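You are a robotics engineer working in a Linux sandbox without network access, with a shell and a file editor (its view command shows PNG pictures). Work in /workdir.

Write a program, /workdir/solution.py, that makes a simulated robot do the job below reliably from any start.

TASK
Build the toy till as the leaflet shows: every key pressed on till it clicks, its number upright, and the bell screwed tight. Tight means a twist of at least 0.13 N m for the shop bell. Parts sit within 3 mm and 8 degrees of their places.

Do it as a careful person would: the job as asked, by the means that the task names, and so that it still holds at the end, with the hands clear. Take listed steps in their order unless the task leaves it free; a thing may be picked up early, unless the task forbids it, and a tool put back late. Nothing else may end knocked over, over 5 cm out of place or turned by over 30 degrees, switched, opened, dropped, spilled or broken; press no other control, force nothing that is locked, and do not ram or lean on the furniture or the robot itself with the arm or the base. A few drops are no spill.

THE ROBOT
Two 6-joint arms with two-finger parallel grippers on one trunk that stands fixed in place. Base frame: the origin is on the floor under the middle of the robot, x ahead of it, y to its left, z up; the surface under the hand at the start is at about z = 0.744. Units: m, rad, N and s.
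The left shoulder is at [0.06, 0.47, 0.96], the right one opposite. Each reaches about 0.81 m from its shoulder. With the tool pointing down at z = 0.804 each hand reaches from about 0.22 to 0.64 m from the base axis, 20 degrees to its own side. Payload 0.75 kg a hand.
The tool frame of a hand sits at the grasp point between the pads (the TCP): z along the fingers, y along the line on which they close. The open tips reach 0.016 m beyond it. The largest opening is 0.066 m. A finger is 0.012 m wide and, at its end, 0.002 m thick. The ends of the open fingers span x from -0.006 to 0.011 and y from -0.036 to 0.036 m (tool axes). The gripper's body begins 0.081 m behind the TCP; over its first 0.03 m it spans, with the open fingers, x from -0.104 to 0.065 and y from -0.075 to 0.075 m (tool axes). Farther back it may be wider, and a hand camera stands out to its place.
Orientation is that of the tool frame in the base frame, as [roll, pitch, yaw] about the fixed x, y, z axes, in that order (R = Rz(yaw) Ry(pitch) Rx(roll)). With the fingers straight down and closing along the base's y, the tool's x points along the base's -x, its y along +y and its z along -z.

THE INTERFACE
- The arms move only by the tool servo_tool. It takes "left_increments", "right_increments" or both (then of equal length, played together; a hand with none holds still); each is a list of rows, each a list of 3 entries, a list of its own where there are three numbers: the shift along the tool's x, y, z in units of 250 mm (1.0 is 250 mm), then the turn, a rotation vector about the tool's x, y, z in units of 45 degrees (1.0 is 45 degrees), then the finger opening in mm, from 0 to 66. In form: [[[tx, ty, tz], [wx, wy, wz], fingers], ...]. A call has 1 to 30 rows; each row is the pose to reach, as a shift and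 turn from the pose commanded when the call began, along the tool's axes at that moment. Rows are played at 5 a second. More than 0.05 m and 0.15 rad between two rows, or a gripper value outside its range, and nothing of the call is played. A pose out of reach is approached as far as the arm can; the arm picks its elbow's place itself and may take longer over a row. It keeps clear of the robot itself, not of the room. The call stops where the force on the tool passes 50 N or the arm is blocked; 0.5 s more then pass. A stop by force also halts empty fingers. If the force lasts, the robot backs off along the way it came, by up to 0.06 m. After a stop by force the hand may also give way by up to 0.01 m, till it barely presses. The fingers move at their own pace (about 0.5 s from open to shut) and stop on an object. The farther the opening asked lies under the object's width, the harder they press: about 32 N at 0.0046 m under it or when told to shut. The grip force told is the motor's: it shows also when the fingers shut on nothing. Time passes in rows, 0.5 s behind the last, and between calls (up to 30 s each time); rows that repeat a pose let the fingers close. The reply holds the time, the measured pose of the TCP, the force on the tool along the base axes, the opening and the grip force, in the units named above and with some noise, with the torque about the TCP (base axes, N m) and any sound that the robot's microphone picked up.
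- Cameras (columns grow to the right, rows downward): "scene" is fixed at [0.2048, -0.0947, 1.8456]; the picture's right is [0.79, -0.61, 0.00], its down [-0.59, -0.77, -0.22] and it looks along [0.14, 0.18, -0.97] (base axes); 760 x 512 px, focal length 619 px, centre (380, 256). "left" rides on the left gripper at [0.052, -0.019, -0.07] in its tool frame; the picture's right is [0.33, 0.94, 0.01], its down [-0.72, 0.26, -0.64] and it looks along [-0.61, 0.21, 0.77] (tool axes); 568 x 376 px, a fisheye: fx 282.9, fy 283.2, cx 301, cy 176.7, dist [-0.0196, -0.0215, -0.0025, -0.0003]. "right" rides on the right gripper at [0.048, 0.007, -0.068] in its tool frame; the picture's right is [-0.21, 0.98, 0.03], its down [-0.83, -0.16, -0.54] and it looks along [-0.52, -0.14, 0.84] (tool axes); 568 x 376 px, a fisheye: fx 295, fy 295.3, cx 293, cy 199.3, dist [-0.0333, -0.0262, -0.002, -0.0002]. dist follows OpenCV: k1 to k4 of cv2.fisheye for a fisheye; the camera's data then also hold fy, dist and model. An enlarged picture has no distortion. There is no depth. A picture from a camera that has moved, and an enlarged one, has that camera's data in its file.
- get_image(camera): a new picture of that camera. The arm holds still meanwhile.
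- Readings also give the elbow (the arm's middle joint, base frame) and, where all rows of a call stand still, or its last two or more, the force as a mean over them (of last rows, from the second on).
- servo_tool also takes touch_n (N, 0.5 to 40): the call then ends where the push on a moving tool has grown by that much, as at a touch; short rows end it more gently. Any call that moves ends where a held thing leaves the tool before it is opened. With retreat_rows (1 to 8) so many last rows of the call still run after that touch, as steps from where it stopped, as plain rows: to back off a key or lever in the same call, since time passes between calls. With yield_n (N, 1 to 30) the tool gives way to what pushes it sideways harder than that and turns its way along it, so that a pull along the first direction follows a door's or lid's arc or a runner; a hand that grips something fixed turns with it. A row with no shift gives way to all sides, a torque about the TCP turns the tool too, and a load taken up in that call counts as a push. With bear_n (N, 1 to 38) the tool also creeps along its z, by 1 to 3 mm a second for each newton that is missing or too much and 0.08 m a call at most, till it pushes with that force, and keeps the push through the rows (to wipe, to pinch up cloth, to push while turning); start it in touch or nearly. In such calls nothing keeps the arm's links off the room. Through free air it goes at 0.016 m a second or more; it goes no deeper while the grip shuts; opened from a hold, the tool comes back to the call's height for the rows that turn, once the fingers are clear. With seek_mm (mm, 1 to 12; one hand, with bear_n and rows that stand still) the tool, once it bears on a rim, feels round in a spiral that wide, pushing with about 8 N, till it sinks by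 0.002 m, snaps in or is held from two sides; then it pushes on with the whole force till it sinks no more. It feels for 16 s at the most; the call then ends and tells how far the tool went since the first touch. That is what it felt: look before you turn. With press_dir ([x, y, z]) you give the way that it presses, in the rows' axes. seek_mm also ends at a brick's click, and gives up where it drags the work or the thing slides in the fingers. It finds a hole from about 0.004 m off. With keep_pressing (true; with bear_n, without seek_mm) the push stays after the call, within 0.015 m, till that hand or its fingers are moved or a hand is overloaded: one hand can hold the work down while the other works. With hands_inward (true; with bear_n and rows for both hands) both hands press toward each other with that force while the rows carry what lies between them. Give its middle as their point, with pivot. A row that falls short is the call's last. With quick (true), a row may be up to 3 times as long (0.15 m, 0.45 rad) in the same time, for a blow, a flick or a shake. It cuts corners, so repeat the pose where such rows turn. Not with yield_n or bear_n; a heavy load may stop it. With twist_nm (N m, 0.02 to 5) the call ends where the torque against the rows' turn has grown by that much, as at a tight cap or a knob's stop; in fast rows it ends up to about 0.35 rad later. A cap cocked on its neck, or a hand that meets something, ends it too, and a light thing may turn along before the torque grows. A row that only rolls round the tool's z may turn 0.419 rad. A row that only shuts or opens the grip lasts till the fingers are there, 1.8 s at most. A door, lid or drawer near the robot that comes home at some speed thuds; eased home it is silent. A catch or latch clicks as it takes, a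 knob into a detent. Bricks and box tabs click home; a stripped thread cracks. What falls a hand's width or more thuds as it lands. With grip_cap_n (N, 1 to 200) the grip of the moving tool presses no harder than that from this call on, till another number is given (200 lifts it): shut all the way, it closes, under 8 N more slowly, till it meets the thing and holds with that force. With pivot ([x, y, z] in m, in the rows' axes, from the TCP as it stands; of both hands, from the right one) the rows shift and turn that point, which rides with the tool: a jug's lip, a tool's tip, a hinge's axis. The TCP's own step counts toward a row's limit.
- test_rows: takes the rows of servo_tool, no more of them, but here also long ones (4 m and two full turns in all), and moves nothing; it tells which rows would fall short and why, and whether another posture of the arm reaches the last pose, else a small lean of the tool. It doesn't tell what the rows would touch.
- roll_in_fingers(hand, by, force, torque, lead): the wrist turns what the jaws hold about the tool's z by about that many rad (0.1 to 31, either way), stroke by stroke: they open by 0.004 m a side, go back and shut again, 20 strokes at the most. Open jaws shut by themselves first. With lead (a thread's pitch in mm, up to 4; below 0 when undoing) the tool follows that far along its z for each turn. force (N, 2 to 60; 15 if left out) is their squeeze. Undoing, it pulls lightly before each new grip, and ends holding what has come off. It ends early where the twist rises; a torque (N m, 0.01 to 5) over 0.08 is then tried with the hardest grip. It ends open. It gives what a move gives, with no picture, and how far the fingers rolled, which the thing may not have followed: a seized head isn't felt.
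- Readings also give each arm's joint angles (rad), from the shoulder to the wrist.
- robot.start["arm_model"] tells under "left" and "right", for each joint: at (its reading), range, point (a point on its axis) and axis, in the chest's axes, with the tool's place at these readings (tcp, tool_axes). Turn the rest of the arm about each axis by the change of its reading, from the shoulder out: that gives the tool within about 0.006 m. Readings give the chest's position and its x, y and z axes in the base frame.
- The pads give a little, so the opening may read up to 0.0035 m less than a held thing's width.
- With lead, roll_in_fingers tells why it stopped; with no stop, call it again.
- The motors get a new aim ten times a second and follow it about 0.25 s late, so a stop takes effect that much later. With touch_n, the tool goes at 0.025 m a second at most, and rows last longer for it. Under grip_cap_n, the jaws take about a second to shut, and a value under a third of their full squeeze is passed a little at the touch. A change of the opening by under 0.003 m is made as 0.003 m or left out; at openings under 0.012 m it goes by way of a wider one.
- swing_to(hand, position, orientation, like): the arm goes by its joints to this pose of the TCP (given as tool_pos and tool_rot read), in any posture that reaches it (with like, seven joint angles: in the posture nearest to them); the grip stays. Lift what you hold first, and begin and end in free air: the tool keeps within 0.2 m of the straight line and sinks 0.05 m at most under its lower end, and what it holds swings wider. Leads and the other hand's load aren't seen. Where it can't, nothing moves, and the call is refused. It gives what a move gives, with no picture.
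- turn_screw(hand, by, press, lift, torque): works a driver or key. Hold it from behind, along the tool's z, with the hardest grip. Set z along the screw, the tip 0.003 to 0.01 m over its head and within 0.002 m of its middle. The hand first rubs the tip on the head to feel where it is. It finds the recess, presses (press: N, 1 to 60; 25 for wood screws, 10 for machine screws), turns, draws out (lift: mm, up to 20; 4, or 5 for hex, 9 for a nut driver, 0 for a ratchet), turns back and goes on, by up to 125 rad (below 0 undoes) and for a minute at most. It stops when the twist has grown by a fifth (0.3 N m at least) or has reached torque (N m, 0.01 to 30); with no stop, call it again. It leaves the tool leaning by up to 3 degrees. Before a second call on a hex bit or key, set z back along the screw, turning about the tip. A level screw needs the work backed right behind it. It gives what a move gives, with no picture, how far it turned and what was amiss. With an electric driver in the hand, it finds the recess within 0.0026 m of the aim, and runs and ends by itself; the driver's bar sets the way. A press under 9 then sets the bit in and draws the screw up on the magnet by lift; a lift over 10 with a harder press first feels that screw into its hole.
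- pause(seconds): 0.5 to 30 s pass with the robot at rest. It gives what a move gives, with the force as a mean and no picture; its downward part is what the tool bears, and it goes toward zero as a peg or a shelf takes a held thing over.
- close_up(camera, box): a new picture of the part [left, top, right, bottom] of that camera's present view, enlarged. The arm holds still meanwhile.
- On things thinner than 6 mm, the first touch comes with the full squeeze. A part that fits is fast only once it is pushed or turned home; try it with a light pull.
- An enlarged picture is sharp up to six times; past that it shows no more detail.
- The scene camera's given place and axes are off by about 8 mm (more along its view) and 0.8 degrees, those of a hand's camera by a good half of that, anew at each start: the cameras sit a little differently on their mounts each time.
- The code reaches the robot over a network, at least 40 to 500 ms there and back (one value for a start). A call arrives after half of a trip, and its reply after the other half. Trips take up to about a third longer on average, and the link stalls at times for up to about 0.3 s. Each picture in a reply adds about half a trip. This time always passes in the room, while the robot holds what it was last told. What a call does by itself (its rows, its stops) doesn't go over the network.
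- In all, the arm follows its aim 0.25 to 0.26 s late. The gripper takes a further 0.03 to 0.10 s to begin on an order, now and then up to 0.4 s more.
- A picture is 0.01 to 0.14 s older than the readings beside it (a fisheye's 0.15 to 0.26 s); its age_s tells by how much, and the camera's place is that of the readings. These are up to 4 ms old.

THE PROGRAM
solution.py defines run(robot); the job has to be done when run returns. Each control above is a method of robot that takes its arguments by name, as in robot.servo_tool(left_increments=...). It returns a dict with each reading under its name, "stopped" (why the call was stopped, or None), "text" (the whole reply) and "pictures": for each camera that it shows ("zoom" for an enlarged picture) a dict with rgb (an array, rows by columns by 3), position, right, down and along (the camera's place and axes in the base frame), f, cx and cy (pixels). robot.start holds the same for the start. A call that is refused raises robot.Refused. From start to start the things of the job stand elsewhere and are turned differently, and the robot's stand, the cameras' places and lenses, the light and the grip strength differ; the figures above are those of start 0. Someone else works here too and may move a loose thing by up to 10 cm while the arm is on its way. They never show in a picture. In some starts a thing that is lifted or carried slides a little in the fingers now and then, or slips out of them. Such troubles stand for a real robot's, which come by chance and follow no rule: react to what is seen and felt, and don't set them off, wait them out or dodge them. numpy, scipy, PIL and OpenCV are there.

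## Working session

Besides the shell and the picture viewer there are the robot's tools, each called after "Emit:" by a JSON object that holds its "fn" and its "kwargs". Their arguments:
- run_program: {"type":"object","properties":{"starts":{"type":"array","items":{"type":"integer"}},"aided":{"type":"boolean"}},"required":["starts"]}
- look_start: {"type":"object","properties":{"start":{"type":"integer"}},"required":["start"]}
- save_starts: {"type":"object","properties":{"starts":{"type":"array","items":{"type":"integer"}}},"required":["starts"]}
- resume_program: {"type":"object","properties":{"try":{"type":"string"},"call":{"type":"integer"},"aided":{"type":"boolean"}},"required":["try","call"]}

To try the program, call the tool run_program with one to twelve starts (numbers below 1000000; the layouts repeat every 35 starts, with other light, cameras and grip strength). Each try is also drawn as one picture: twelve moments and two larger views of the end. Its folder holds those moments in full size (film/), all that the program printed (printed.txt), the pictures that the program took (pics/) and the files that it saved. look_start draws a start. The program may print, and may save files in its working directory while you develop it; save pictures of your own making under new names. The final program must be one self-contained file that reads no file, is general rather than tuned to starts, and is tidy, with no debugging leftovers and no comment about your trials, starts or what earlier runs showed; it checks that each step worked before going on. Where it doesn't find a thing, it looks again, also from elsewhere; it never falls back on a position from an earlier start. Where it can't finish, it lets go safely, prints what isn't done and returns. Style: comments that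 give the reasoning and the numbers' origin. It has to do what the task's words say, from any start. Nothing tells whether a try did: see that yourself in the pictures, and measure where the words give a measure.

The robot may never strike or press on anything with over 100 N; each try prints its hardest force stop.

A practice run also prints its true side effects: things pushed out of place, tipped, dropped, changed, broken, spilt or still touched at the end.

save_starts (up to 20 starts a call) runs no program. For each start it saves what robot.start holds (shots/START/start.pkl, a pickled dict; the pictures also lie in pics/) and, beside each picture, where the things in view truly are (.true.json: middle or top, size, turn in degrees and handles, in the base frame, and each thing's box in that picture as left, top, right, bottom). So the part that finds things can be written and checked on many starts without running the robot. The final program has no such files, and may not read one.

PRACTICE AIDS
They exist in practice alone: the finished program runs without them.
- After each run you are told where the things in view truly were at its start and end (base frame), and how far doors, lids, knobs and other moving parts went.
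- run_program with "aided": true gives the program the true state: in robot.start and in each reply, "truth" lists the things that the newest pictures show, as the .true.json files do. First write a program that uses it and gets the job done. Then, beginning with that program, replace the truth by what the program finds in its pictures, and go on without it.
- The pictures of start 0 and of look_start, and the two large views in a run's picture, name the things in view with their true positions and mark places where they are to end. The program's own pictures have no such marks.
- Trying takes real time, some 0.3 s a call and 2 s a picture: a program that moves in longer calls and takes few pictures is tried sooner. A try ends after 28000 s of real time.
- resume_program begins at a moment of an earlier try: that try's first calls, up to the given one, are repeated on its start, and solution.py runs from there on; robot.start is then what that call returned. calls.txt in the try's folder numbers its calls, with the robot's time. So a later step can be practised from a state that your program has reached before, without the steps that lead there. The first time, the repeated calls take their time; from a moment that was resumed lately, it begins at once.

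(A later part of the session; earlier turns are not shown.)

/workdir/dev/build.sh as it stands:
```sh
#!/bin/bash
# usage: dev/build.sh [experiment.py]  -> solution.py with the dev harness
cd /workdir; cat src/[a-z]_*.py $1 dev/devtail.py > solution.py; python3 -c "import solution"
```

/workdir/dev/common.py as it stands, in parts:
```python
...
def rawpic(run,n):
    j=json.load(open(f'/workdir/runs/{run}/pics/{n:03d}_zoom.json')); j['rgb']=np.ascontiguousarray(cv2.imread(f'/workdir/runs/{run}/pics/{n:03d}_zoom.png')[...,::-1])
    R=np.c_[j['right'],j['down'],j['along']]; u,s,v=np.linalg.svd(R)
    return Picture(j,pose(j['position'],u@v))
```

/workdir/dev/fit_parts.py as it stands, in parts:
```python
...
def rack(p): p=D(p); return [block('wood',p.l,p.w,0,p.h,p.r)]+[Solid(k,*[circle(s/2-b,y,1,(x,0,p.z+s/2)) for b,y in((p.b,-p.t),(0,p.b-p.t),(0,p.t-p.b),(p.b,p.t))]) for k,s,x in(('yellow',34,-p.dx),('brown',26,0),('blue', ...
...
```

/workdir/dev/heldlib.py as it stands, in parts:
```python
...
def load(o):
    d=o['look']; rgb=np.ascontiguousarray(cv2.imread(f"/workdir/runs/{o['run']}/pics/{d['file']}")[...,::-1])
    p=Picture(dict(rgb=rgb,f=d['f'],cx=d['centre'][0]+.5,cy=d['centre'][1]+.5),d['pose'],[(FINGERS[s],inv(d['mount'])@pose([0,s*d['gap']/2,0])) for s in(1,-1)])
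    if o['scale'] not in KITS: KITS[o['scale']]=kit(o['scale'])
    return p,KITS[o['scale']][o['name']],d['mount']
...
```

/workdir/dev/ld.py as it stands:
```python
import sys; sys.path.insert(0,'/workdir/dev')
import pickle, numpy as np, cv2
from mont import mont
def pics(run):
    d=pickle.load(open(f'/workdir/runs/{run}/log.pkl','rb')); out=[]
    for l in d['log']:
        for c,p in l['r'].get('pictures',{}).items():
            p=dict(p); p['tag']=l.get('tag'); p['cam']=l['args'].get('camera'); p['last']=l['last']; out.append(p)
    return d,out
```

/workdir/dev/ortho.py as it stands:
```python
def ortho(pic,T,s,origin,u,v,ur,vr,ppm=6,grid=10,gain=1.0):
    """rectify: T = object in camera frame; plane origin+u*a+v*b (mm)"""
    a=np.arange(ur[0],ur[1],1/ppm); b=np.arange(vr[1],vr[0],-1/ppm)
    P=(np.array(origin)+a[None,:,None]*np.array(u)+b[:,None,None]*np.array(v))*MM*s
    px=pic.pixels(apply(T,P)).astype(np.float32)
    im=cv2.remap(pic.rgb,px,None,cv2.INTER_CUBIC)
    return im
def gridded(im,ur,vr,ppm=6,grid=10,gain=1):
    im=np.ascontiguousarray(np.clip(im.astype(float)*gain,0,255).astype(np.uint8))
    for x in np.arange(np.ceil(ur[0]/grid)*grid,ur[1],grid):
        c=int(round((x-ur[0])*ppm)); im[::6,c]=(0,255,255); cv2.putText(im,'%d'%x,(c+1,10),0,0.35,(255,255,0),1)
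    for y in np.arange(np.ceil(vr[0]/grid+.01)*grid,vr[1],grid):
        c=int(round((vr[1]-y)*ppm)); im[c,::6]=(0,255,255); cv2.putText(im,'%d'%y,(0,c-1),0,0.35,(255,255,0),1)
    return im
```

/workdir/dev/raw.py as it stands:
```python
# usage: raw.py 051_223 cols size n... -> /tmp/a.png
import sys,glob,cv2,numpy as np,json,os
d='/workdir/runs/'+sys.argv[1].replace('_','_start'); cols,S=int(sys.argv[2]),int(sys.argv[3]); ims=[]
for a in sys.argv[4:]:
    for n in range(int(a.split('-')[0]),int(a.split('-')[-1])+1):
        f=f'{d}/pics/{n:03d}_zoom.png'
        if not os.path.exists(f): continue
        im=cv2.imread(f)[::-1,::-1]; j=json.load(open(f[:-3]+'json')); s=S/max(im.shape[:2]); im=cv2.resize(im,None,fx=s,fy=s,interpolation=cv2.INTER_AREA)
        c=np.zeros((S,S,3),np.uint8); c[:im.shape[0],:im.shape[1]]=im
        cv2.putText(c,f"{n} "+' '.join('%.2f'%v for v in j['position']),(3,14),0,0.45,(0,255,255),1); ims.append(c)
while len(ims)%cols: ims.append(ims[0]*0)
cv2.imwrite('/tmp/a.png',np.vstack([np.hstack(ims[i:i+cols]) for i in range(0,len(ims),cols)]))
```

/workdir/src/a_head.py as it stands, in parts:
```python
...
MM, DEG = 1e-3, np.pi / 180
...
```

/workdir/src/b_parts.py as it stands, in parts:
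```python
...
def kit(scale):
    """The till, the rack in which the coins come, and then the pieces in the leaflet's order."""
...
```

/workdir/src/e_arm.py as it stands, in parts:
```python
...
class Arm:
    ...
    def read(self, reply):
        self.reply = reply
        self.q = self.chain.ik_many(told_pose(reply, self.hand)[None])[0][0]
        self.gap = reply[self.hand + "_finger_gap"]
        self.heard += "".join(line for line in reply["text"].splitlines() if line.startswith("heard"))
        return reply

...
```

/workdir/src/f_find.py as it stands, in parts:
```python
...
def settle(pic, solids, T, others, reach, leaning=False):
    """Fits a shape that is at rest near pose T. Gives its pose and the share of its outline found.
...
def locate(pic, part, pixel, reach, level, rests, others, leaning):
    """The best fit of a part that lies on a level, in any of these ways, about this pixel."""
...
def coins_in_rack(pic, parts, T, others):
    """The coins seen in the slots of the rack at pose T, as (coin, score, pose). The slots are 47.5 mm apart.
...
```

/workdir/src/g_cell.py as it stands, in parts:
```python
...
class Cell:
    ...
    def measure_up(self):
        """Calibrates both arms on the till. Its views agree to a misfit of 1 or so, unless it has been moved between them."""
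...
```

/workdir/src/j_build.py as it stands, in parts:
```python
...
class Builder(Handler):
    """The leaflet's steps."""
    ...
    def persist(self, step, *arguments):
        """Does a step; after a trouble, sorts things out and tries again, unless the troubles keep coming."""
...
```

View /workdir/runs/062_start506/film.png

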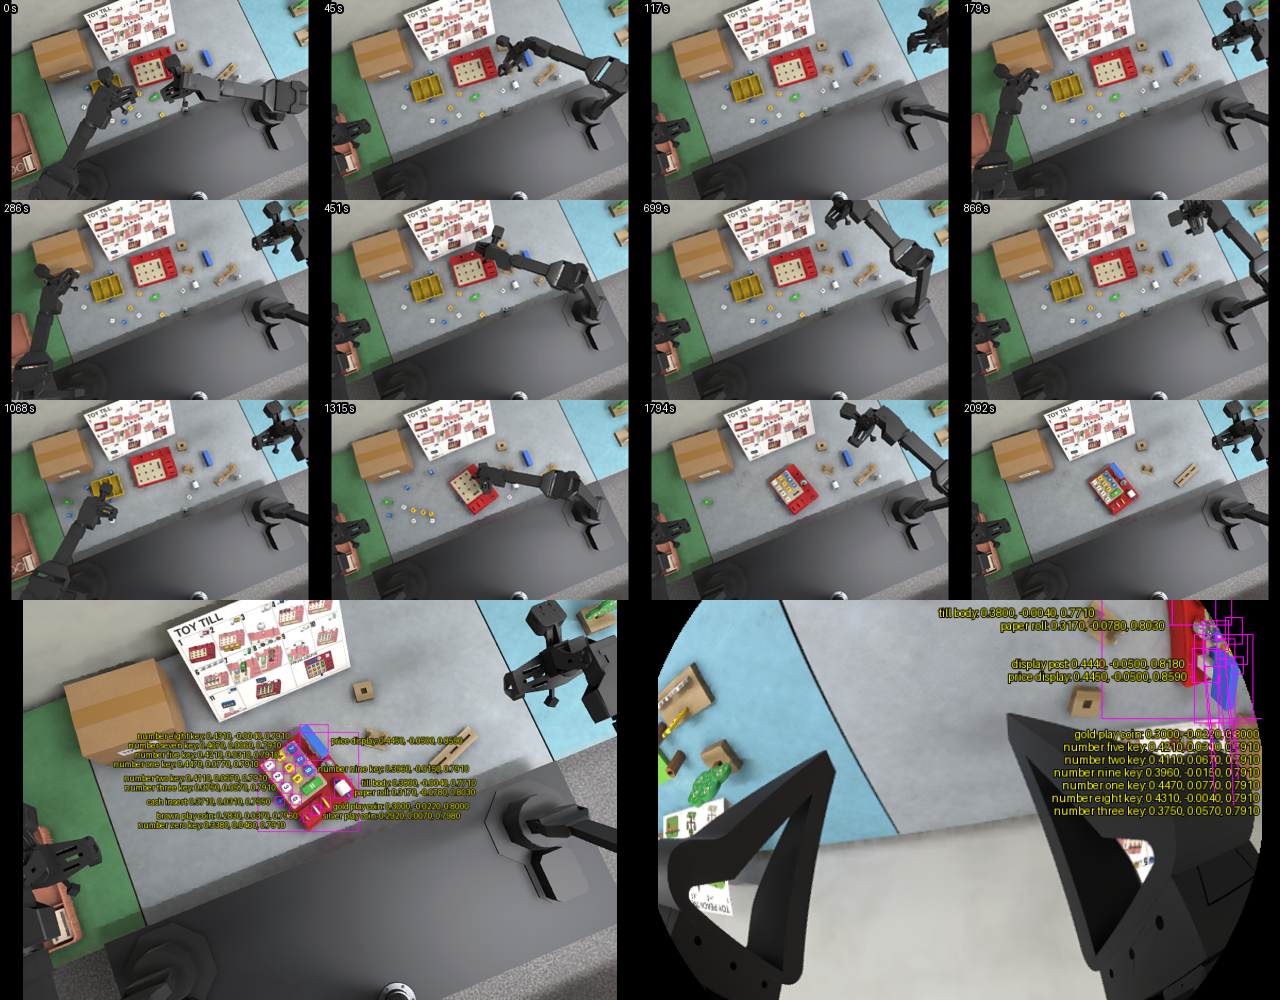

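```bash
cd /workdir && cat src/f_find.py
```

```text
# ---------------------------------------------------------------- finding things

def on_level(pic, pixels, z):
    """Where the pixels' rays meet the level z."""
    rays = pic.rays(np.asarray(pixels, float)) @ pic.pose[:3, :3].T
    return pic.pose[:3, 3] + rays * (z - pic.pose[2, 3]) / np.minimum(rays[..., 2:], -0.05)


def blobs(mask, least):
    """Outlines of the mask's patches of at least so many pixels, largest first."""
    found = cv2.findContours(mask.astype(np.uint8), cv2.RETR_EXTERNAL, cv2.CHAIN_APPROX_SIMPLE)[0]
    return sorted((c[:, 0] for c in found if cv2.contourArea(c) >= least), key=cv2.contourArea, reverse=True)


def find_till(pic, table, solids=TILL):
    """Looks for the till anywhere in a picture: tries each large red patch, turned each of four ways."""
    best = Fit(None)
    for patch in blobs(pic.log[..., 0] - pic.log[..., 1] > 0.65, 1500)[:2]:
        middle, sides, angle = cv2.minAreaRect(on_level(pic, patch, table + 0.04)[:, :2].astype(np.float32))
        if not 0.1 < min(sides) < 0.3:
            continue
        for quarter in range(4):
            T = inv(pic.pose) @ pose([*middle, table], Rz((angle + 90 * quarter) * DEG))
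            for reach, slack in ((0.04, 3 * MM), (0.015, MM), (0.004, 0.4 * MM)):
                fit = fit_shape(pic, solids, T, belief([0.03] * 3 + [0.07, 0.07, 0.2]), reach, pic.fingers, slack)
                T = fit.T
            best = max(best, fit, key=lambda f: f.share)
    return best


SURE = 0.75                                          # a sighting that scores this needs no second one
LIKELY = 0.6                                         # one that scores this is the part, though its marks may be out of sight
GREY, RED, BLUE, GREEN, YELLOW, TAN = range(6)
# What each colour may look like: in some light, brass and copper can't be told from wood.
TINTS = {"grey": [GREY], "chrome": [GREY], "blue": [BLUE], "green": [GREEN], "yellow": [YELLOW],
         "wood": [YELLOW, TAN], "brown": [YELLOW, TAN]}


def tints_of(pic, logs):
    """Sorts log colours into tints. The picture's grey things, which are mostly table, set the white balance."""
    tint = (pic.log - pic.log[..., 1:2])[::8, ::8].reshape(-1, 3)
    greys = tint[(norm(tint) < 0.2) & (pic.log[::8, ::8, 1].ravel() > 4.3)]
    r, g, b = np.moveaxis(logs - (np.median(greys, 0) if len(greys) > 200 else 0), -1, 0)
    return np.select([(r - g > 0.72) & (g - b < 0.3), (b - r > 0.35) & (b - g > 0.12), (g - r > 0.25) & (g > b),
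                      (g - b > 0.55) & (g - b > 1.8 * (r - g)), (r - g > 0.32) | (r - b > 0.25)], [RED, BLUE, GREEN, YELLOW, TAN], GREY)


class Overview:
    """A wide picture, shrunk to about 1.2 mm a pixel and sorted into bare table and patches of colour."""

    def __init__(self, pic, table):
        self.pic, self.table = pic, table
        distance = apply(inv(pic.pose), on_level(pic, pic.size / 2, table))[2]
        self.step = max(1, round(1.2 * MM * pic.f / distance))
        self.per_m = pic.f / distance / self.step
        log = pic.blurred(0.7 * self.step)[::self.step, ::self.step]
        self.tints = tints_of(pic, log)
        ground = on_level(pic, np.indices(log.shape[:2])[::-1].transpose(1, 2, 0) * self.step, table)
        light = log.mean(2)
        slope = np.hypot(*np.gradient(light))
        self.hidden = self.covered(pic.fingers, 3)
        # The table is the smooth grey that hangs together over a hand's breadth at least. The leaflet's
        # paper is lighter by 0.2 or more, and the robot's own plate darker by 0.6.
        smooth = (self.tints == GREY) & (slope < 0.02) & ~self.hidden
        count, labels = cv2.connectedComponents(cv2.erode(smooth.astype(np.uint8), np.ones((3, 3))), connectivity=4)
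        areas = np.bincount(labels.ravel(), minlength=count)
        shades = np.bincount(labels.ravel(), light.ravel(), count) / np.maximum(areas, 1)
        central = smooth & (np.abs(ground[..., 0] - 0.45) < 0.19) & (np.abs(ground[..., 1]) < 0.55)
        usual = np.median(light[central if central.sum() > 200 else ~self.hidden])
        wide = (areas > (0.05 * self.per_m) ** 2) & (shades < usual + 0.15) & (shades > usual - 0.5) & (np.arange(count) > 0)
        self.bare = cv2.dilate(wide[labels].astype(np.uint8), np.ones((3, 3))) > 0
        self.plain = self.bare | smooth & (light < usual)          # that, and the table in deep shade
        # White parts are grey too, but their tops are lighter than what lies round them.
        self.light = light - cv2.medianBlur(np.uint8(np.clip(100 * (light - 3.1), 0, 255)), 61) / 100 > 3.1 + 0.12
        self.stuff = ((self.tints == TAN) | (self.tints == GREY) & (light > usual + 0.1)) & ~self.bare & ~self.hidden

    def shows(self, mask, points):
        """Which of the room's points fall on the mask."""
        px = self.pic.pixels(apply(inv(self.pic.pose), points))
        index = np.clip(np.rint(px / self.step), 0, np.array(mask.shape[::-1]) - 1).astype(int)
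        return mask[index[:, 1], index[:, 0]] & self.pic.inside(px)

    def covered(self, bodies, margin):
        """The pixels that bodies in the camera's frame cover."""
        mask = np.zeros(self.tints.shape, np.uint8)
        for solids, T in bodies:
            for solid in solids:
                px = np.clip(self.pic.pixels(apply(T, solid.points)) / self.step, -3e4, 3e4)
                cv2.fillConvexPoly(mask, cv2.convexHull(px.round().astype(np.int32)), 1)
        return cv2.dilate(mask, np.ones((2 * margin + 1,) * 2)) > 0

    def patches(self, colour, known):
        """The patches of a colour that lie on the table and that no known body explains: (pixel, length in m)."""
        explained = self.covered(known, 2)
        mask = np.isin(self.tints, TINTS[colour]) & ~self.bare & ~self.hidden & ~explained
        if colour == "grey":
            mask = cv2.morphologyEx(np.uint8(mask & self.light), cv2.MORPH_CLOSE, np.ones((5, 5)))
        width = 2
        if colour == "chrome":                       # a mirror has any tint and lightness: all that is sure is its size
            mask, width = ~self.bare & ~self.hidden & ~explained & (self.tints != TAN), round(0.024 * self.per_m)
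            mask = cv2.morphologyEx(np.uint8(mask), cv2.MORPH_CLOSE, np.ones((7, 7)))
        mask = cv2.morphologyEx(np.uint8(mask), cv2.MORPH_OPEN, cv2.getStructuringElement(cv2.MORPH_ELLIPSE, (width, width)))
        for blob in blobs(mask, (5 * MM * self.per_m) ** 2):
            middle, sides, _ = cv2.minAreaRect(blob)
            around = middle + circle(max(sides) / 2 + 0.025 * self.per_m, 0)[None, :, :2]
            pixel = np.array(middle) * self.step
            point = on_level(self.pic, pixel, self.table + 0.015)
            if sample(np.float32(self.plain | explained), around).mean() > 0.2 and in_reach(point):
                yield pixel, max(sides) * self.step * apply(inv(self.pic.pose), point)[2] / self.pic.f

    def unexplained(self, known):
        """Pixels, 2 cm apart, on anything at all that has table beside it and that no known body explains."""
        pitch = round(0.02 * self.per_m)
        other = cv2.blur(np.float32(~self.plain & ~self.hidden & ~self.covered(known, 3)), (pitch, pitch)) > 0.3
        beside = cv2.blur(np.float32(self.plain), (3 * pitch, 3 * pitch)) > 0.15
        pixels = np.argwhere((other & beside)[::pitch, ::pitch])[:, ::-1] * pitch * self.step
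        return [pixel for pixel in pixels if in_reach(on_level(self.pic, pixel, self.table + 0.015))]


def in_reach(point):
    """Within 0.81 m of a shoulder, and ahead of the robot's own plate."""
    return point[0] > 0.15 and np.hypot(point[0] - 0.06, abs(point[1]) - 0.47) < 0.81


def settle(pic, solids, T, others, reach, leaning=False):
    """Fits a shape that is at rest near pose T. Gives its pose and the share of its outline found.

    The cameras' tilt is good to 0.01 rad, and their height is better known than a small outline tells it;
    only a shape that may be leaning on something is given more freedom.
    """
    radius = max(norm(solid.points[:, :2]).max() for solid in solids)
    height, tilt = (3 * MM, 0.12) if leaning else (0.015 * radius, 0.01)
    for slack in (0.8 * MM if reach > 2 * MM else 0.3 * MM, 0.3 * MM):
        spread = max(reach, 3 * MM)
        prior = belief([spread, spread, height, tilt, tilt, min(spread / radius, 0.2)], T)
        fit = fit_shape(pic, solids, inv(pic.pose) @ T, prior, reach, others, slack)
        T, reach = pic.pose @ fit.T, 1.5 * MM
    return T, fit.share


def settle_lying(pic, part, T, others, reach, leaning=False):
    """settle, for a part that, unless it is leaning, can only have slid and turned on what it lies on."""
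    F, share = settle(pic, part.solids, T, others, reach, leaning)
    R = Rz(yaw_of(F @ inv(T))) @ T[:3, :3]
    middle = on_level(pic, pic.pixels(apply(inv(pic.pose) @ F, part.middle)), apply(T, part.middle)[2])
    return F if leaning else pose(middle - R @ part.middle, R), share


def locate(pic, part, pixel, reach, level, rests, others, leaning):
    """The best fit of a part that lies on a level, in any of these ways, about this pixel."""
    back, guesses = inv(pic.pose), []
    for rest, period in rests:
        for yaw in np.arange(0, period - 1e-3, 15 * DEG):
            T = pose([0, 0, level], Rz(yaw)) @ rest
            middle = apply(T, part.middle)
            T = shifted(T, on_level(pic, pixel, middle[2]) - middle)
            per_m = pic.f / (back @ T)[2, 3]
            points, normals, owners = outline(pic, (part.solids, back @ T), others, max(3, part.radius * per_m / 10))
            if len(points) >= 12:
                looks = np.array([LOOKS[part.solids[k].look] for k in owners])
                shift, _, score = best_shift(pic, pic.pixels(apply(back @ T, points)), normals, looks,
                                             max(reach, min(0.6 * part.radius, 0.03)) * per_m)
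                guesses.append((score, shifted(T, on_level(pic, pixel + shift, middle[2]) - on_level(pic, pixel, middle[2]))))
    fits = [settle_lying(pic, part, T, others, 0.15 * part.radius, leaning) for _, T in sorted(guesses, key=lambda g: -g[0])[:3]]
    return max(fits, key=lambda f: f[1], default=(None, 0))


def seen_on(pic, T, points, normal, others):
    """Log colours of points on a face of the body at T, and which of them the camera sees."""
    seen = apply(inv(pic.pose) @ T, points)
    facing = unit(pic.pose[:3, 3] - apply(T, points)) @ (T[:3, :3] @ normal) > 0.17
    clear = first_hits(seen / seen[:, 2:], others)[0] > seen[:, 2] - MM
    return sample(pic.log, pic.pixels(seen)[None])[0], facing & clear & pic.inside(pic.pixels(seen), 2)


def sign_match(pic, part, T, others):
    """How well the key's top at pose T shows its sign (1 is perfect, below 0 another sign); None where it can't be seen."""
    grid = (np.indices((42, 42))[::-1].reshape(2, -1).T - 20.5) / 2
    logs, visible = seen_on(pic, T, np.c_[grid, np.full(len(grid), 7.5)] * MM * part.scale, Z, others)
    if visible[np.abs(grid).max(1) < 8].mean() < 0.9:
        return None
    ink = np.exp(logs[:, 0]).reshape(42, 42) * (1 if part.colour in ("blue", "green") else -1)
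    if ink[6:-6, 6:-6].std() < 0.08 * abs(ink.mean()):
        return 0.0

    def match(name, quarters=0):
        return cv2.matchTemplate(cv2.GaussianBlur(np.rot90(ink, quarters), (0, 0), 0.7), SIGNS[name], cv2.TM_CCOEFF_NORMED).max()

    rivals = [match(name, k) for row in KEY_ROWS if part.name in row for name in row for k in range(4)]
    if match("socket") > max(rivals, default=1):
        return 0.0
    return match(part.name) if match(part.name) >= max(rivals, default=0) else -max(rivals, default=0)


def screen_match(pic, part, T, others):
    """How well the display at pose T shows a screen in front, none behind, and a hole below, none on top."""
    def face(points, normal):
        logs, visible = seen_on(pic, T, np.array(points) * MM * part.scale, normal, others)
        return logs[visible] if visible.mean() > 0.4 else None

    tests = []
    for side in (-1, 1):
        logs = face([(x, 12 * side, z) for z in (-6, 1, 8) for x in range(-28, 29, 4)], side * Y)
        if logs is not None:
            tests.append((np.median(logs[:, 2] - logs[:, 0]) < 0.25) == (side < 0))
        middle, beside = (face([(x, y, 20 * side) for x in (-d, d) for y in (-3, 3)], side * Z) for d in (3, 18))
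        if middle is not None and beside is not None:
            tests.append((middle.mean() < beside.mean() - 0.2) == (side < 0))
    return 0.0 if not all(tests) else 1.0 if len(tests) == 2 else None


def knob_match(pic, part, T, others):
    """Whether the drawer at pose T shows its blue knob in front, and none behind; None where neither end can be seen."""
    ends = apply(inv(pic.pose) @ T, np.array([(0, -70, 25), (0, 70, 25)]) * MM * part.scale)
    visible = first_hits(ends / ends[:, 2:], [(part.solids[:1], inv(pic.pose) @ T)] + others)[0] > ends[:, 2]
    visible &= pic.inside(pic.pixels(ends), 2)
    blue = tints_of(pic, sample(pic.blurred(3), pic.pixels(ends)[None])[0]) == BLUE
    return float(np.all((blue == [True, False])[visible])) if visible.any() else None


def inside_of(pic, part, T, others):
    """The visible pixels of a grid over the inner part of a body's picture, and their share of that grid."""
    body = inv(pic.pose) @ T
    solids = part.solids[:2 if part.name == "bell" else 1]
    px = pic.pixels(apply(body, np.vstack([solid.points for solid in solids])))
    grid = px.min(0) + np.ptp(px, axis=0) * np.indices((24, 24)).reshape(2, -1).T / 23
    grid = grid[first_hits(pic.rays(grid), [(solids, body)])[1] >= 0]
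    grid = grid.mean(0) + 0.85 * (grid - grid.mean(0))
    which = first_hits(pic.rays(grid), [(solids, body)] + others)[1]
    visible = (which < len(solids)) & pic.inside(grid, 2)
    return grid[None, visible], visible.mean()


def speckled(pic, pixels):
    """Whether there is no smooth place among the pixels. On the floor's speckles, any outline finds edges."""
    grain = cv2.blur(np.abs(pic.blurred(1.5) - pic.blurred(3))[..., 1], (11, 11))
    return np.percentile(sample(grain, pixels), 15) > 0.006


def judge(pic, part, T, share, others, expected=False):
    """Is the thing whose outline fits at T this part? Gives a score (0: no; up to 0.65: which way round isn't seen) and its pose."""
    pixels, in_view = inside_of(pic, part, T, others) if share > 0.6 else (None, 0)
    if in_view < 0.45:
        return 0.0, T
    logs = sample(pic.log, pixels)[0]
    coloured = np.isin(tints_of(pic, logs), TINTS[part.colour]).mean()
    mottle = np.ptp(np.percentile(logs[:, 1], [4, 96]))
    note("judge", part.name, T, share, in_view, coloured, mottle)
    # Chrome mirrors the lamps and the dark robot; the post and the roll are plain. Glare and shade can
    # spoil both signs, so where the part is expected, a good outline is enough.
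    alike = coloured > 0.4 and {"bell": mottle > 0.6, "post": mottle < 0.85, "roll": mottle < 0.85}.get(part.name, True)
    if not (alike or expected and share > 0.8):
        return 0.0, T
    by_outline = in_view * share ** 3 * (expected or share > 0.75)       # without marks, it takes nearly all of it to be sure
    by_outline *= not (part.colour in ("grey", "brown") and speckled(pic, pixels))
    if len(part.lookalikes) == 1:
        return by_outline, T
    # Of the turns with the same outline, take one whose marks are seen, else one that has them out of sight;
    # of equals, the first, which is T itself.
    marks = {"drawer": knob_match, "display": screen_match}.get(part.name, sign_match)
    matches = [marks(pic, part, T @ S, others) for S in part.lookalikes]
    best = int(np.argmax([(0.7 if match is None else match) - 1e-3 * k for k, match in enumerate(matches)]))
    if matches[best] is None:
        return 0.65 * by_outline * (min(match or 0 for match in matches) > -0.75), T @ part.lookalikes[best]
    return share * min(1, in_view + 0.25) * matches[best] * (matches[best] > 0.7), T @ part.lookalikes[best]


def identify(pic, point, length, level, candidates, others, fallen, leaning):
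    """Which of the candidate parts lies about this point? Gives judge's verdict and the part."""
    pixel, fits, verdicts = pic.pixels(apply(inv(pic.pose), point)), {}, []
    for part in candidates:
        if part.radius not in fits:                  # keys of one colour share a fit
            fits[part.radius] = locate(pic, part, pixel, abs(length / 2 - part.radius), level,
                                       part.rests if fallen else part.rests[:1], others, leaning)
        score, T = judge(pic, part, *fits[part.radius], others)
        verdicts.append((score * (fallen or score > 0 and T[2, 2] > 0.9), T, part))
    return max(verdicts, key=lambda v: v[0])


def coins_in_rack(pic, parts, T, others):
    """The coins seen in the slots of the rack at pose T, as (coin, score, pose). The slots are 47.5 mm apart.

    Against the rack's own wood, in whatever light, silver is bluer, and copper is redder than brass is. An empty slot is only darker.
    """
    def place(name, x):
        return T @ pose(np.array([x, 0, SLOTS[name][1] / 2 + 4]) * MM * rack.scale)

    rack, steps = parts["rack"], {}
    wood, visible = seen_on(pic, T, np.array([(x, y, 13) for x in (-70, -24, 24, 70) for y in (-15, 15)]) * MM * rack.scale, Z, others)
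    others = others + [(rack.solids, inv(pic.pose) @ T)]
    for x in (-47.5, 0, 47.5):
        pixels, in_view = inside_of(pic, parts["brown"], place("brown", x), others)
        if in_view > 0.6 and visible.sum() > 3:
            steps[x] = np.median(sample(pic.log, pixels)[0], 0) - np.median(wood[visible], 0)
    names, redness = {}, {}
    for x, (r, g, b) in steps.items():
        red = r - g - 0.15 * (g - b)
        if b - r > 0.18:
            names[x] = "silver"
        elif r - b > 0.12 and (red > 0.16 or r + 2 * (r - b) > -0.2):
            redness[x] = red
    names.update({x: "brown" if red > (np.mean([*redness.values()]) if len(redness) == 2 else 0.14) else "gold" for x, red in redness.items()})
    for x, name in names.items():
        fit = fit_shape(pic, parts[name].solids, inv(pic.pose) @ place(name, x),
                        belief([2 * MM, 0.7 * MM, 0.5 * MM, 0.05, 0.001, 0.02]), 2 * MM, others, 0.3 * MM)
        note("coin", name, steps[x], fit.share)
        if fit.share > 0.6:
            yield parts[name], fit.share, pic.pose @ fit.T
```

```bash
cd /workdir && python3 dev/raw.py 062_506 8 200 118-215; cat dev/common.py
```

```text
import sys,time,glob; sys.path.insert(0,'/workdir/dev')
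from ld import *
for f in sorted(glob.glob('/workdir/src/[a-y]_*.py'))+['/workdir/dev/ba.py']: exec(compile(open(f).read(),f,'exec'))
np.set_printoptions(precision=1,suppress=True,linewidth=200)
def fing(ch,gap): return [(FINGERS[s],inv(ch.mount)@pose([0,s*gap/2,0])) for s in(1,-1)]
def calpic(p,CH):
    h=p['cam']; c=CH[h]; q=c.ik_many(toolT(p['last'],h)[None])[0][0]
    pic=Picture(p,c.fk(q+c.offsets)@c.mount); pic.others=fing(c,p['last'][h+'_finger_gap']); return pic
exec(open('/workdir/dev/ortho.py').read())
def note(*a): pass
def stream(path):
    out=[]
    with open(path,'rb') as f:
        while True:
            try: out.append(pickle.load(f))
            except EOFError: return out
def looks(run,lo=0,hi=10**9):
    out=[]
    for d in stream(f'/workdir/runs/{run}/looks.pkl'):
        if not lo<=d['n']<=hi: continue
        rgb=cv2.imdecode(d['png'],1) if d['file'] is None else np.ascontiguousarray(cv2.imread(f"/workdir/runs/{run}/pics/{d['file']}")[...,::-1])
        p=Picture(dict(rgb=rgb,f=d['f'],cx=d['centre'][0]+.5,cy=d['centre'][1]+.5),d['pose'],[(FINGERS[s],inv(d['mount'])@pose([0,s*d['gap']/2,0])) for s in(1,-1)])
        p.n,p.hand,p.q,p.gap,p.mount=d['n'],d['hand'],d['q'],d['gap'],d['mount']; out.append(p)
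    return out
def start_of(run):
    st,d=pickle.load(open(sorted(glob.glob(f'/workdir/runs/{run}/cp/*.pkl'),key=lambda f:int(f.split('/')[-1][:-4]))[0],'rb'))
    for p in st['pictures'].values(): p['rgb']=np.zeros(p['shape'],np.uint8)
    return st,d[1]
import json
NAMES={'till body':'till','cash insert':'drawer','display post':'post','price display':'display','paper roll':'roll','gold play coin':'gold','silver play coin':'silver','brown play coin':'brown',**{f'number {w} key':str(i) for i,w in enumerate('zero one two three four five six seven eight nine'.split())}}
def truth(s,till):
    T={NAMES[t['name']]:pose([*t['centre'][:2],t['foot_top_z'][0]],Rz(t['yaw']*DEG)) for t in json.load(open(glob.glob(f'/workdir/shots/{s}/pics/*scene.true.json')[0]))['things']}
    return {k:till@inv(T['till'])@v for k,v in T.items()}
class D(dict): __getattr__=dict.get
def adjust(make,par,O,free=None,its=9,reach=.008):
    """O: [pic,guess,scale,others,prior]"""
    for it in range(its):
        sl=(1.0 if it<its/3 else 0.5 if it<its*2/3 else 0.25)*MM; F=[]
        for pic,g,s,oth,pr in O:
            f=fit_shape(pic,[x.resized(s) for x in make(D(par))],g,pr,reach,oth,sl); f.guess,f.prior=g,pr; F.append(f)
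        par,sd,r=bundle(lambda p:make(D(p)),par,free or list(par),[(o[0],f,o[2]) for o,f in zip(O,F) if f.share>.4],sig=0.7,slack=sl)
    print(round(r,2),' '.join(f'{k}={par[k]:.2f}({sd[k]:.2f})' for k in sd),np.round([f.share*100 for f in F]).astype(int))
    return par,F
_t=open('/workdir/dev/devtail.py').read(); _pk=pickle; _ST={}
exec(_t[_t.index('def _fmt'):_t.index('def note')]+_t[_t.index('def restore'):_t.index('_run=run')])
def cell_at(run,n=None,cls=None):
    class R: start={}
    fs=sorted(glob.glob(f'/workdir/runs/{run}/cp/*.pkl'),key=lambda f:int(f.split('/')[-1][:-4]))
    return restore(cls or globals().get('Builder') or globals().get('Handler') or globals().get('Planner') or Cell,R(),fs[n or 0] if not n or n<20 else f'/workdir/runs/{run}/cp/{n}.pkl')
def mapimg(c):
    im=np.zeros(GRID+(3,),np.uint8); im[c.floor]=(90,90,90); im[c.clutter>c.table+MM]=(150,100,40)
    h=c.heights(); im[h>c.table+MM]=(60,120,220)
    if getattr(c,'site',None) is not None: cv2.polylines(im,[cv2.convexHull(np.int32(np.stack(cells_of(c.footprint(c.site))[::-1],-1)))],True,(255,255,0))
    im=np.ascontiguousarray(im[::-1,::-1])
    for p in c.parts.values():
        if p.pose is not None: i,j=cells_of(p.pose[:3,3]); cv2.putText(im,p.name[:3],(int(GRID[1]-j-3),int(GRID[0]-i+3)),0,0.35,(255,255,255))
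    return im[60:430,130:770]
def rawpic(run,n):
    j=json.load(open(f'/workdir/runs/{run}/pics/{n:03d}_zoom.json')); j['rgb']=np.ascontiguousarray(cv2.imread(f'/workdir/runs/{run}/pics/{n:03d}_zoom.png')[...,::-1])
    R=np.c_[j['right'],j['down'],j['along']]; u,s,v=np.linalg.svd(R)
    return Picture(j,pose(j['position'],u@v))
```

View /tmp/a.png

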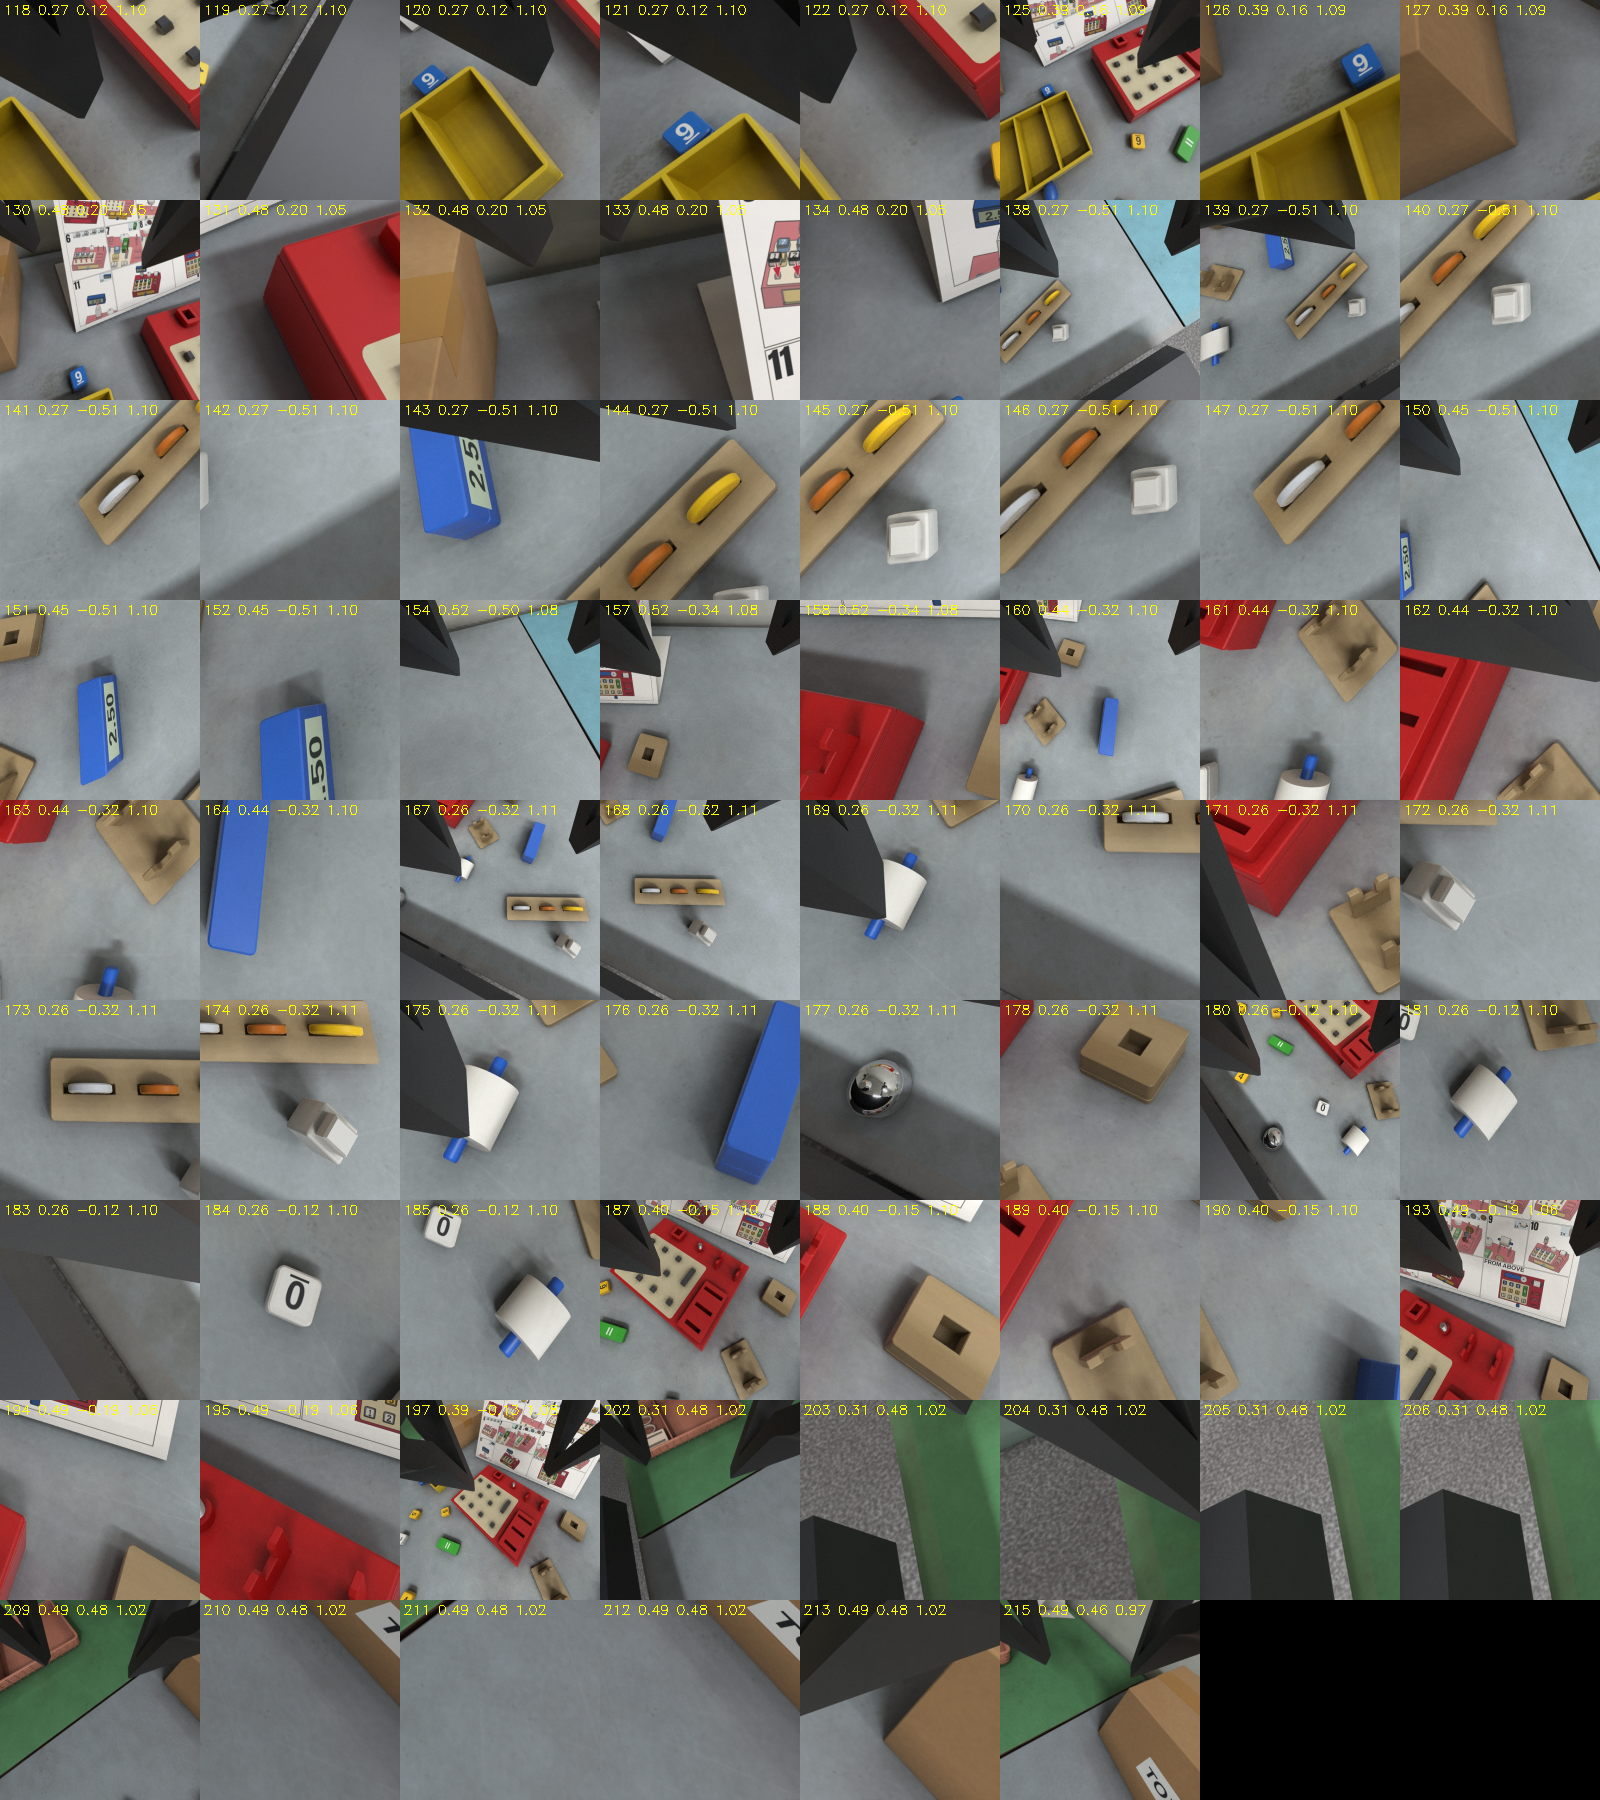

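```bash
cd /workdir && cat > /tmp/t.py <<'E'
exec(open('/workdir/dev/common.py').read())
np.set_printoptions(precision=2)
def note(*a):
    if a[0]=='coin': print('   ',*a)
run='062_start506'
for n in (139,168):
    pic=rawpic(run,n)
    for sc in (1.02,):
        parts=kit(sc); rack=parts['rack']
        best=None
        for lev in (0.725,0.735,0.745):
            T,share=locate(pic,rack,pic.size/2,0.03,lev,rack.rests[:1],[],False)
            T,share=settle(pic,rack.solids,T,[],4*MM,True)
            if best is None or share>best[1]: best=(T,share)
        print(n,sc,best[1],best[0][:3,3]*1e3)
        print([(c.name,round(s,2)) for c,s,P in coins_in_rack(pic,parts,best[0],[])])
E
OMP_NUM_THREADS=1 python3 /tmp/t.py; python3 - <<'E'
import json,glob
for f in sorted(glob.glob('/workdir/runs/062_start506/pics/*_zoom.json'),key=lambda f:int(f.split('/')[-1].split('_')[0])):
    n=int(f.split('/')[-1].split('_')[0]); p=tuple(round(v,2) for v in json.load(open(f))['position'])
    if 196<n<700 and p!=globals().get('last'): print(n,p,end='; ')
    last=p
E
```

```text
139 1.02 0.6198347107438017 [ 308.9  -373.16  724.11]
    coin silver [-0.11 -0.13  0.12] 0.3333333333333333
    coin brown [-0.01 -0.19 -0.24] 0.36585365853658536
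    coin gold [-0.02 -0.12 -0.16] 0.35555555555555557
[]
168 1.02 0.9722222222222222 [ 307.56 -403.25  734.23]
    coin silver [0.11 0.23 0.46] 0.8888888888888888
    coin gold [ 0.19  0.11 -0.88] 0.9444444444444444
    coin brown [-0.05 -0.39 -0.89] 0.9459459459459459
[('silver', np.float64(0.89)), ('gold', np.float64(0.94)), ('brown', np.float64(0.95))]
197 (0.39, -0.13, 1.08); 202 (0.31, 0.48, 1.02); 209 (0.49, 0.48, 1.02); 215 (0.49, 0.46, 0.97); 220 (0.48, 0.31, 0.96); 228 (0.44, 0.28, 1.01); 237 (0.27, 0.28, 1.02); 243 (0.25, 0.07, 1.01); 251 (0.41, 0.09, 1.01); 258 (0.51, 0.13, 0.98); 267 (0.27, -0.56, 1.02); 274 (0.45, -0.57, 1.02); 277 (0.56, -0.56, 1.01); 279 (0.57, -0.38, 1.01); 285 (0.47, -0.36, 1.02); 294 (0.31, -0.14, 1.02); 304 (0.31, 0.48, 1.02); 309 (0.49, 0.48, 1.01); 316 (0.49, 0.46, 0.97); 319 (0.47, 0.31, 0.96); 326 (0.44, 0.27, 1.01); 331 (0.27, 0.27, 1.02); 338 (0.25, 0.08, 1.01); 344 (0.41, 0.09, 1.01); 347 (0.51, 0.13, 0.98); 356 (0.27, -0.56, 1.02); 366 (0.45, -0.57, 1.02); 371 (0.55, -0.56, 1.01); 374 (0.57, -0.38, 1.01); 378 (0.47, -0.36, 1.02); 383 (0.31, -0.14, 1.02); 388 (0.46, -0.17, 1.02); 392 (0.51, -0.24, 0.96); 396 (0.39, -0.13, 1.08); 398 (0.48, -0.22, 1.05); 403 (0.53, -0.35, 0.89); 411 (0.47, -0.1, 0.92); 419 (0.59, -0.22, 0.96); 425 (0.52, -0.24, 0.96); 428 (0.46, -0.17, 1.02); 431 (0.57, -0.38, 1.01); 434 (0.47, -0.36, 1.02); 438 (0.31, -0.14, 1.02); 447 (0.51, 0.13, 0.98); 453 (0.41, 0.09, 1.01); 460 (0.55, -0.56, 1.01); 463 (0.45, -0.57, 1.02); 471 (0.25, 0.07, 1.01); 479 (0.27, -0.56, 1.02); 488 (0.31, -0.44, 1.08); 492 (0.28, -0.58, 0.93); 497 (0.48, -0.22, 1.05); 506 (0.53, -0.35, 0.9); 520 (0.47, -0.1, 0.92); 534 (0.59, -0.22, 0.96); 545 (0.52, -0.24, 0.96); 553 (0.46, -0.17, 1.02); 560 (0.57, -0.38, 1.01); 569 (0.5, -0.28,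 1.07); 578 (0.57, -0.4, 0.94); 588 (0.5, -0.15, 0.93); 593 (0.61, -0.29, 0.98); 605 (0.28, 0.52, 1.1); 607 (0.45, 0.51, 1.1); 610 (0.53, 0.5, 1.08); 613 (0.53, 0.33, 1.08); 615 (0.45, 0.31, 1.1); 617 (0.27, 0.32, 1.1); 619 (0.27, 0.12, 1.1); 621 (0.39, 0.16, 1.09); 623 (0.48, 0.19, 1.05); 626 (0.27, -0.51, 1.1); 630 (0.45, -0.51, 1.1); 632 (0.52, -0.51, 1.08); 634 (0.52, -0.34, 1.08); 636 (0.44, -0.32, 1.11); 638 (0.26, -0.32, 1.11); 641 (0.26, -0.12, 1.1); 643 (0.4, -0.15, 1.1); 645 (0.49, -0.19, 1.06); 647 (0.39, -0.13, 1.08); 649 (0.5, -0.28, 1.05); 658 (0.58, -0.39, 0.92); 672 (0.5, -0.15, 0.92); 682 (0.61, -0.29, 0.96); 698 (0.23, 0.18, 0.86); 
```

```bash
cd /workdir && cat > /tmp/x.py <<'E'


def run(robot):
    c = Builder(robot)
    c.measure_up()
    c.persist(c.survey)
    print({p.name: round(p.score, 2) for p in c.pieces if p.score < 0.8})
E
dev/build.sh /tmp/x.py
```

```text
(no output)
```

Emit:
{"fn": "run_program", "kwargs": {"starts": [506]}}

```text
start 506: the program ran to its end; ended at 164 s after 177 calls; force stops 0; side effects: none; picture: runs/063_start506/film.png
truly, at the start (base frame, m): till body middle [0.496, -0.05, 0.771], turned -95.0 degrees; cash insert middle [0.471, 0.229, 0.749], turned -94.0 degrees; display post middle [0.27, -0.45, 0.765], turned -110.0 degrees; price display middle [0.433, -0.345, 0.752], turned 0.0 degrees; paper roll middle [0.32, -0.225, 0.748], turned 179.0 degrees; gold play coin middle [0.331, -0.453, 0.753], turned 109.0 degrees; silver play coin middle [0.295, -0.363, 0.751], turned -68.0 degrees; brown play coin middle [0.314, -0.409, 0.749], turned 112.0 degrees; number five key middle [0.336, 0.152, 0.739], turned -160.0 degrees; number seven key middle [0.278, 0.209,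 0.739], turned 12.0 degrees; number two key middle [0.282, 0.123, 0.739], turned -161.0 degrees; number nine key middle [0.564, 0.18, 0.739], turned -86.0 degrees; number one key middle [0.308, 0.267, 0.739], turned 155.0 degrees; number zero key middle [0.317, -0.15, 0.739], turned 115.0 degrees; number eight key middle [0.531, 0.334, 0.739], turned 25.0 degrees; number three key middle [0.436, 0.385, 0.739], turned 38.0 degrees
truly, at the end (base frame, m): till body middle [0.496, -0.05, 0.771], turned -95.0 degrees; cash insert middle [0.471, 0.229, 0.749], turned -94.0 degrees; display post middle [0.27, -0.45, 0.765], turned -110.0 degrees; price display middle [0.433, -0.345, 0.752], turned 0.0 degrees; paper roll middle [0.32, -0.225, 0.748], turned 179.0 degrees; gold play coin middle [0.331, -0.453, 0.753], turned 109.0 degrees; silver play coin middle [0.295, -0.363, 0.751], turned -68.0 degrees; brown play coin middle [0.314, -0.409, 0.749], turned 112.0 degrees; number five key middle [0.336, 0.152, 0.739], turned -160.0 degrees; number seven key middle [0.278, 0.209, 0.739], turned 12.0 degrees; number two key middle [0.282, 0.123, 0.739], turned -161.0 degrees; number nine key middle [0.564, 0.18, 0.739], turned -86.0 degrees; number one key middle [0.308, 0.267, 0.739], turned 155.0 degrees; number zero key middle [0.317, -0.15, 0.739], turned 115.0 degrees; number eight key middle [0.531, 0.334, 0.739], turned 25.0 degrees; number three key middle [0.436, 0.385, 0.739], turned 38.0 degrees
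{'8': np.float64(0.76), 'total': np.float64(0.76)}
real 147 s, cpu 27 s, 156 MB
```

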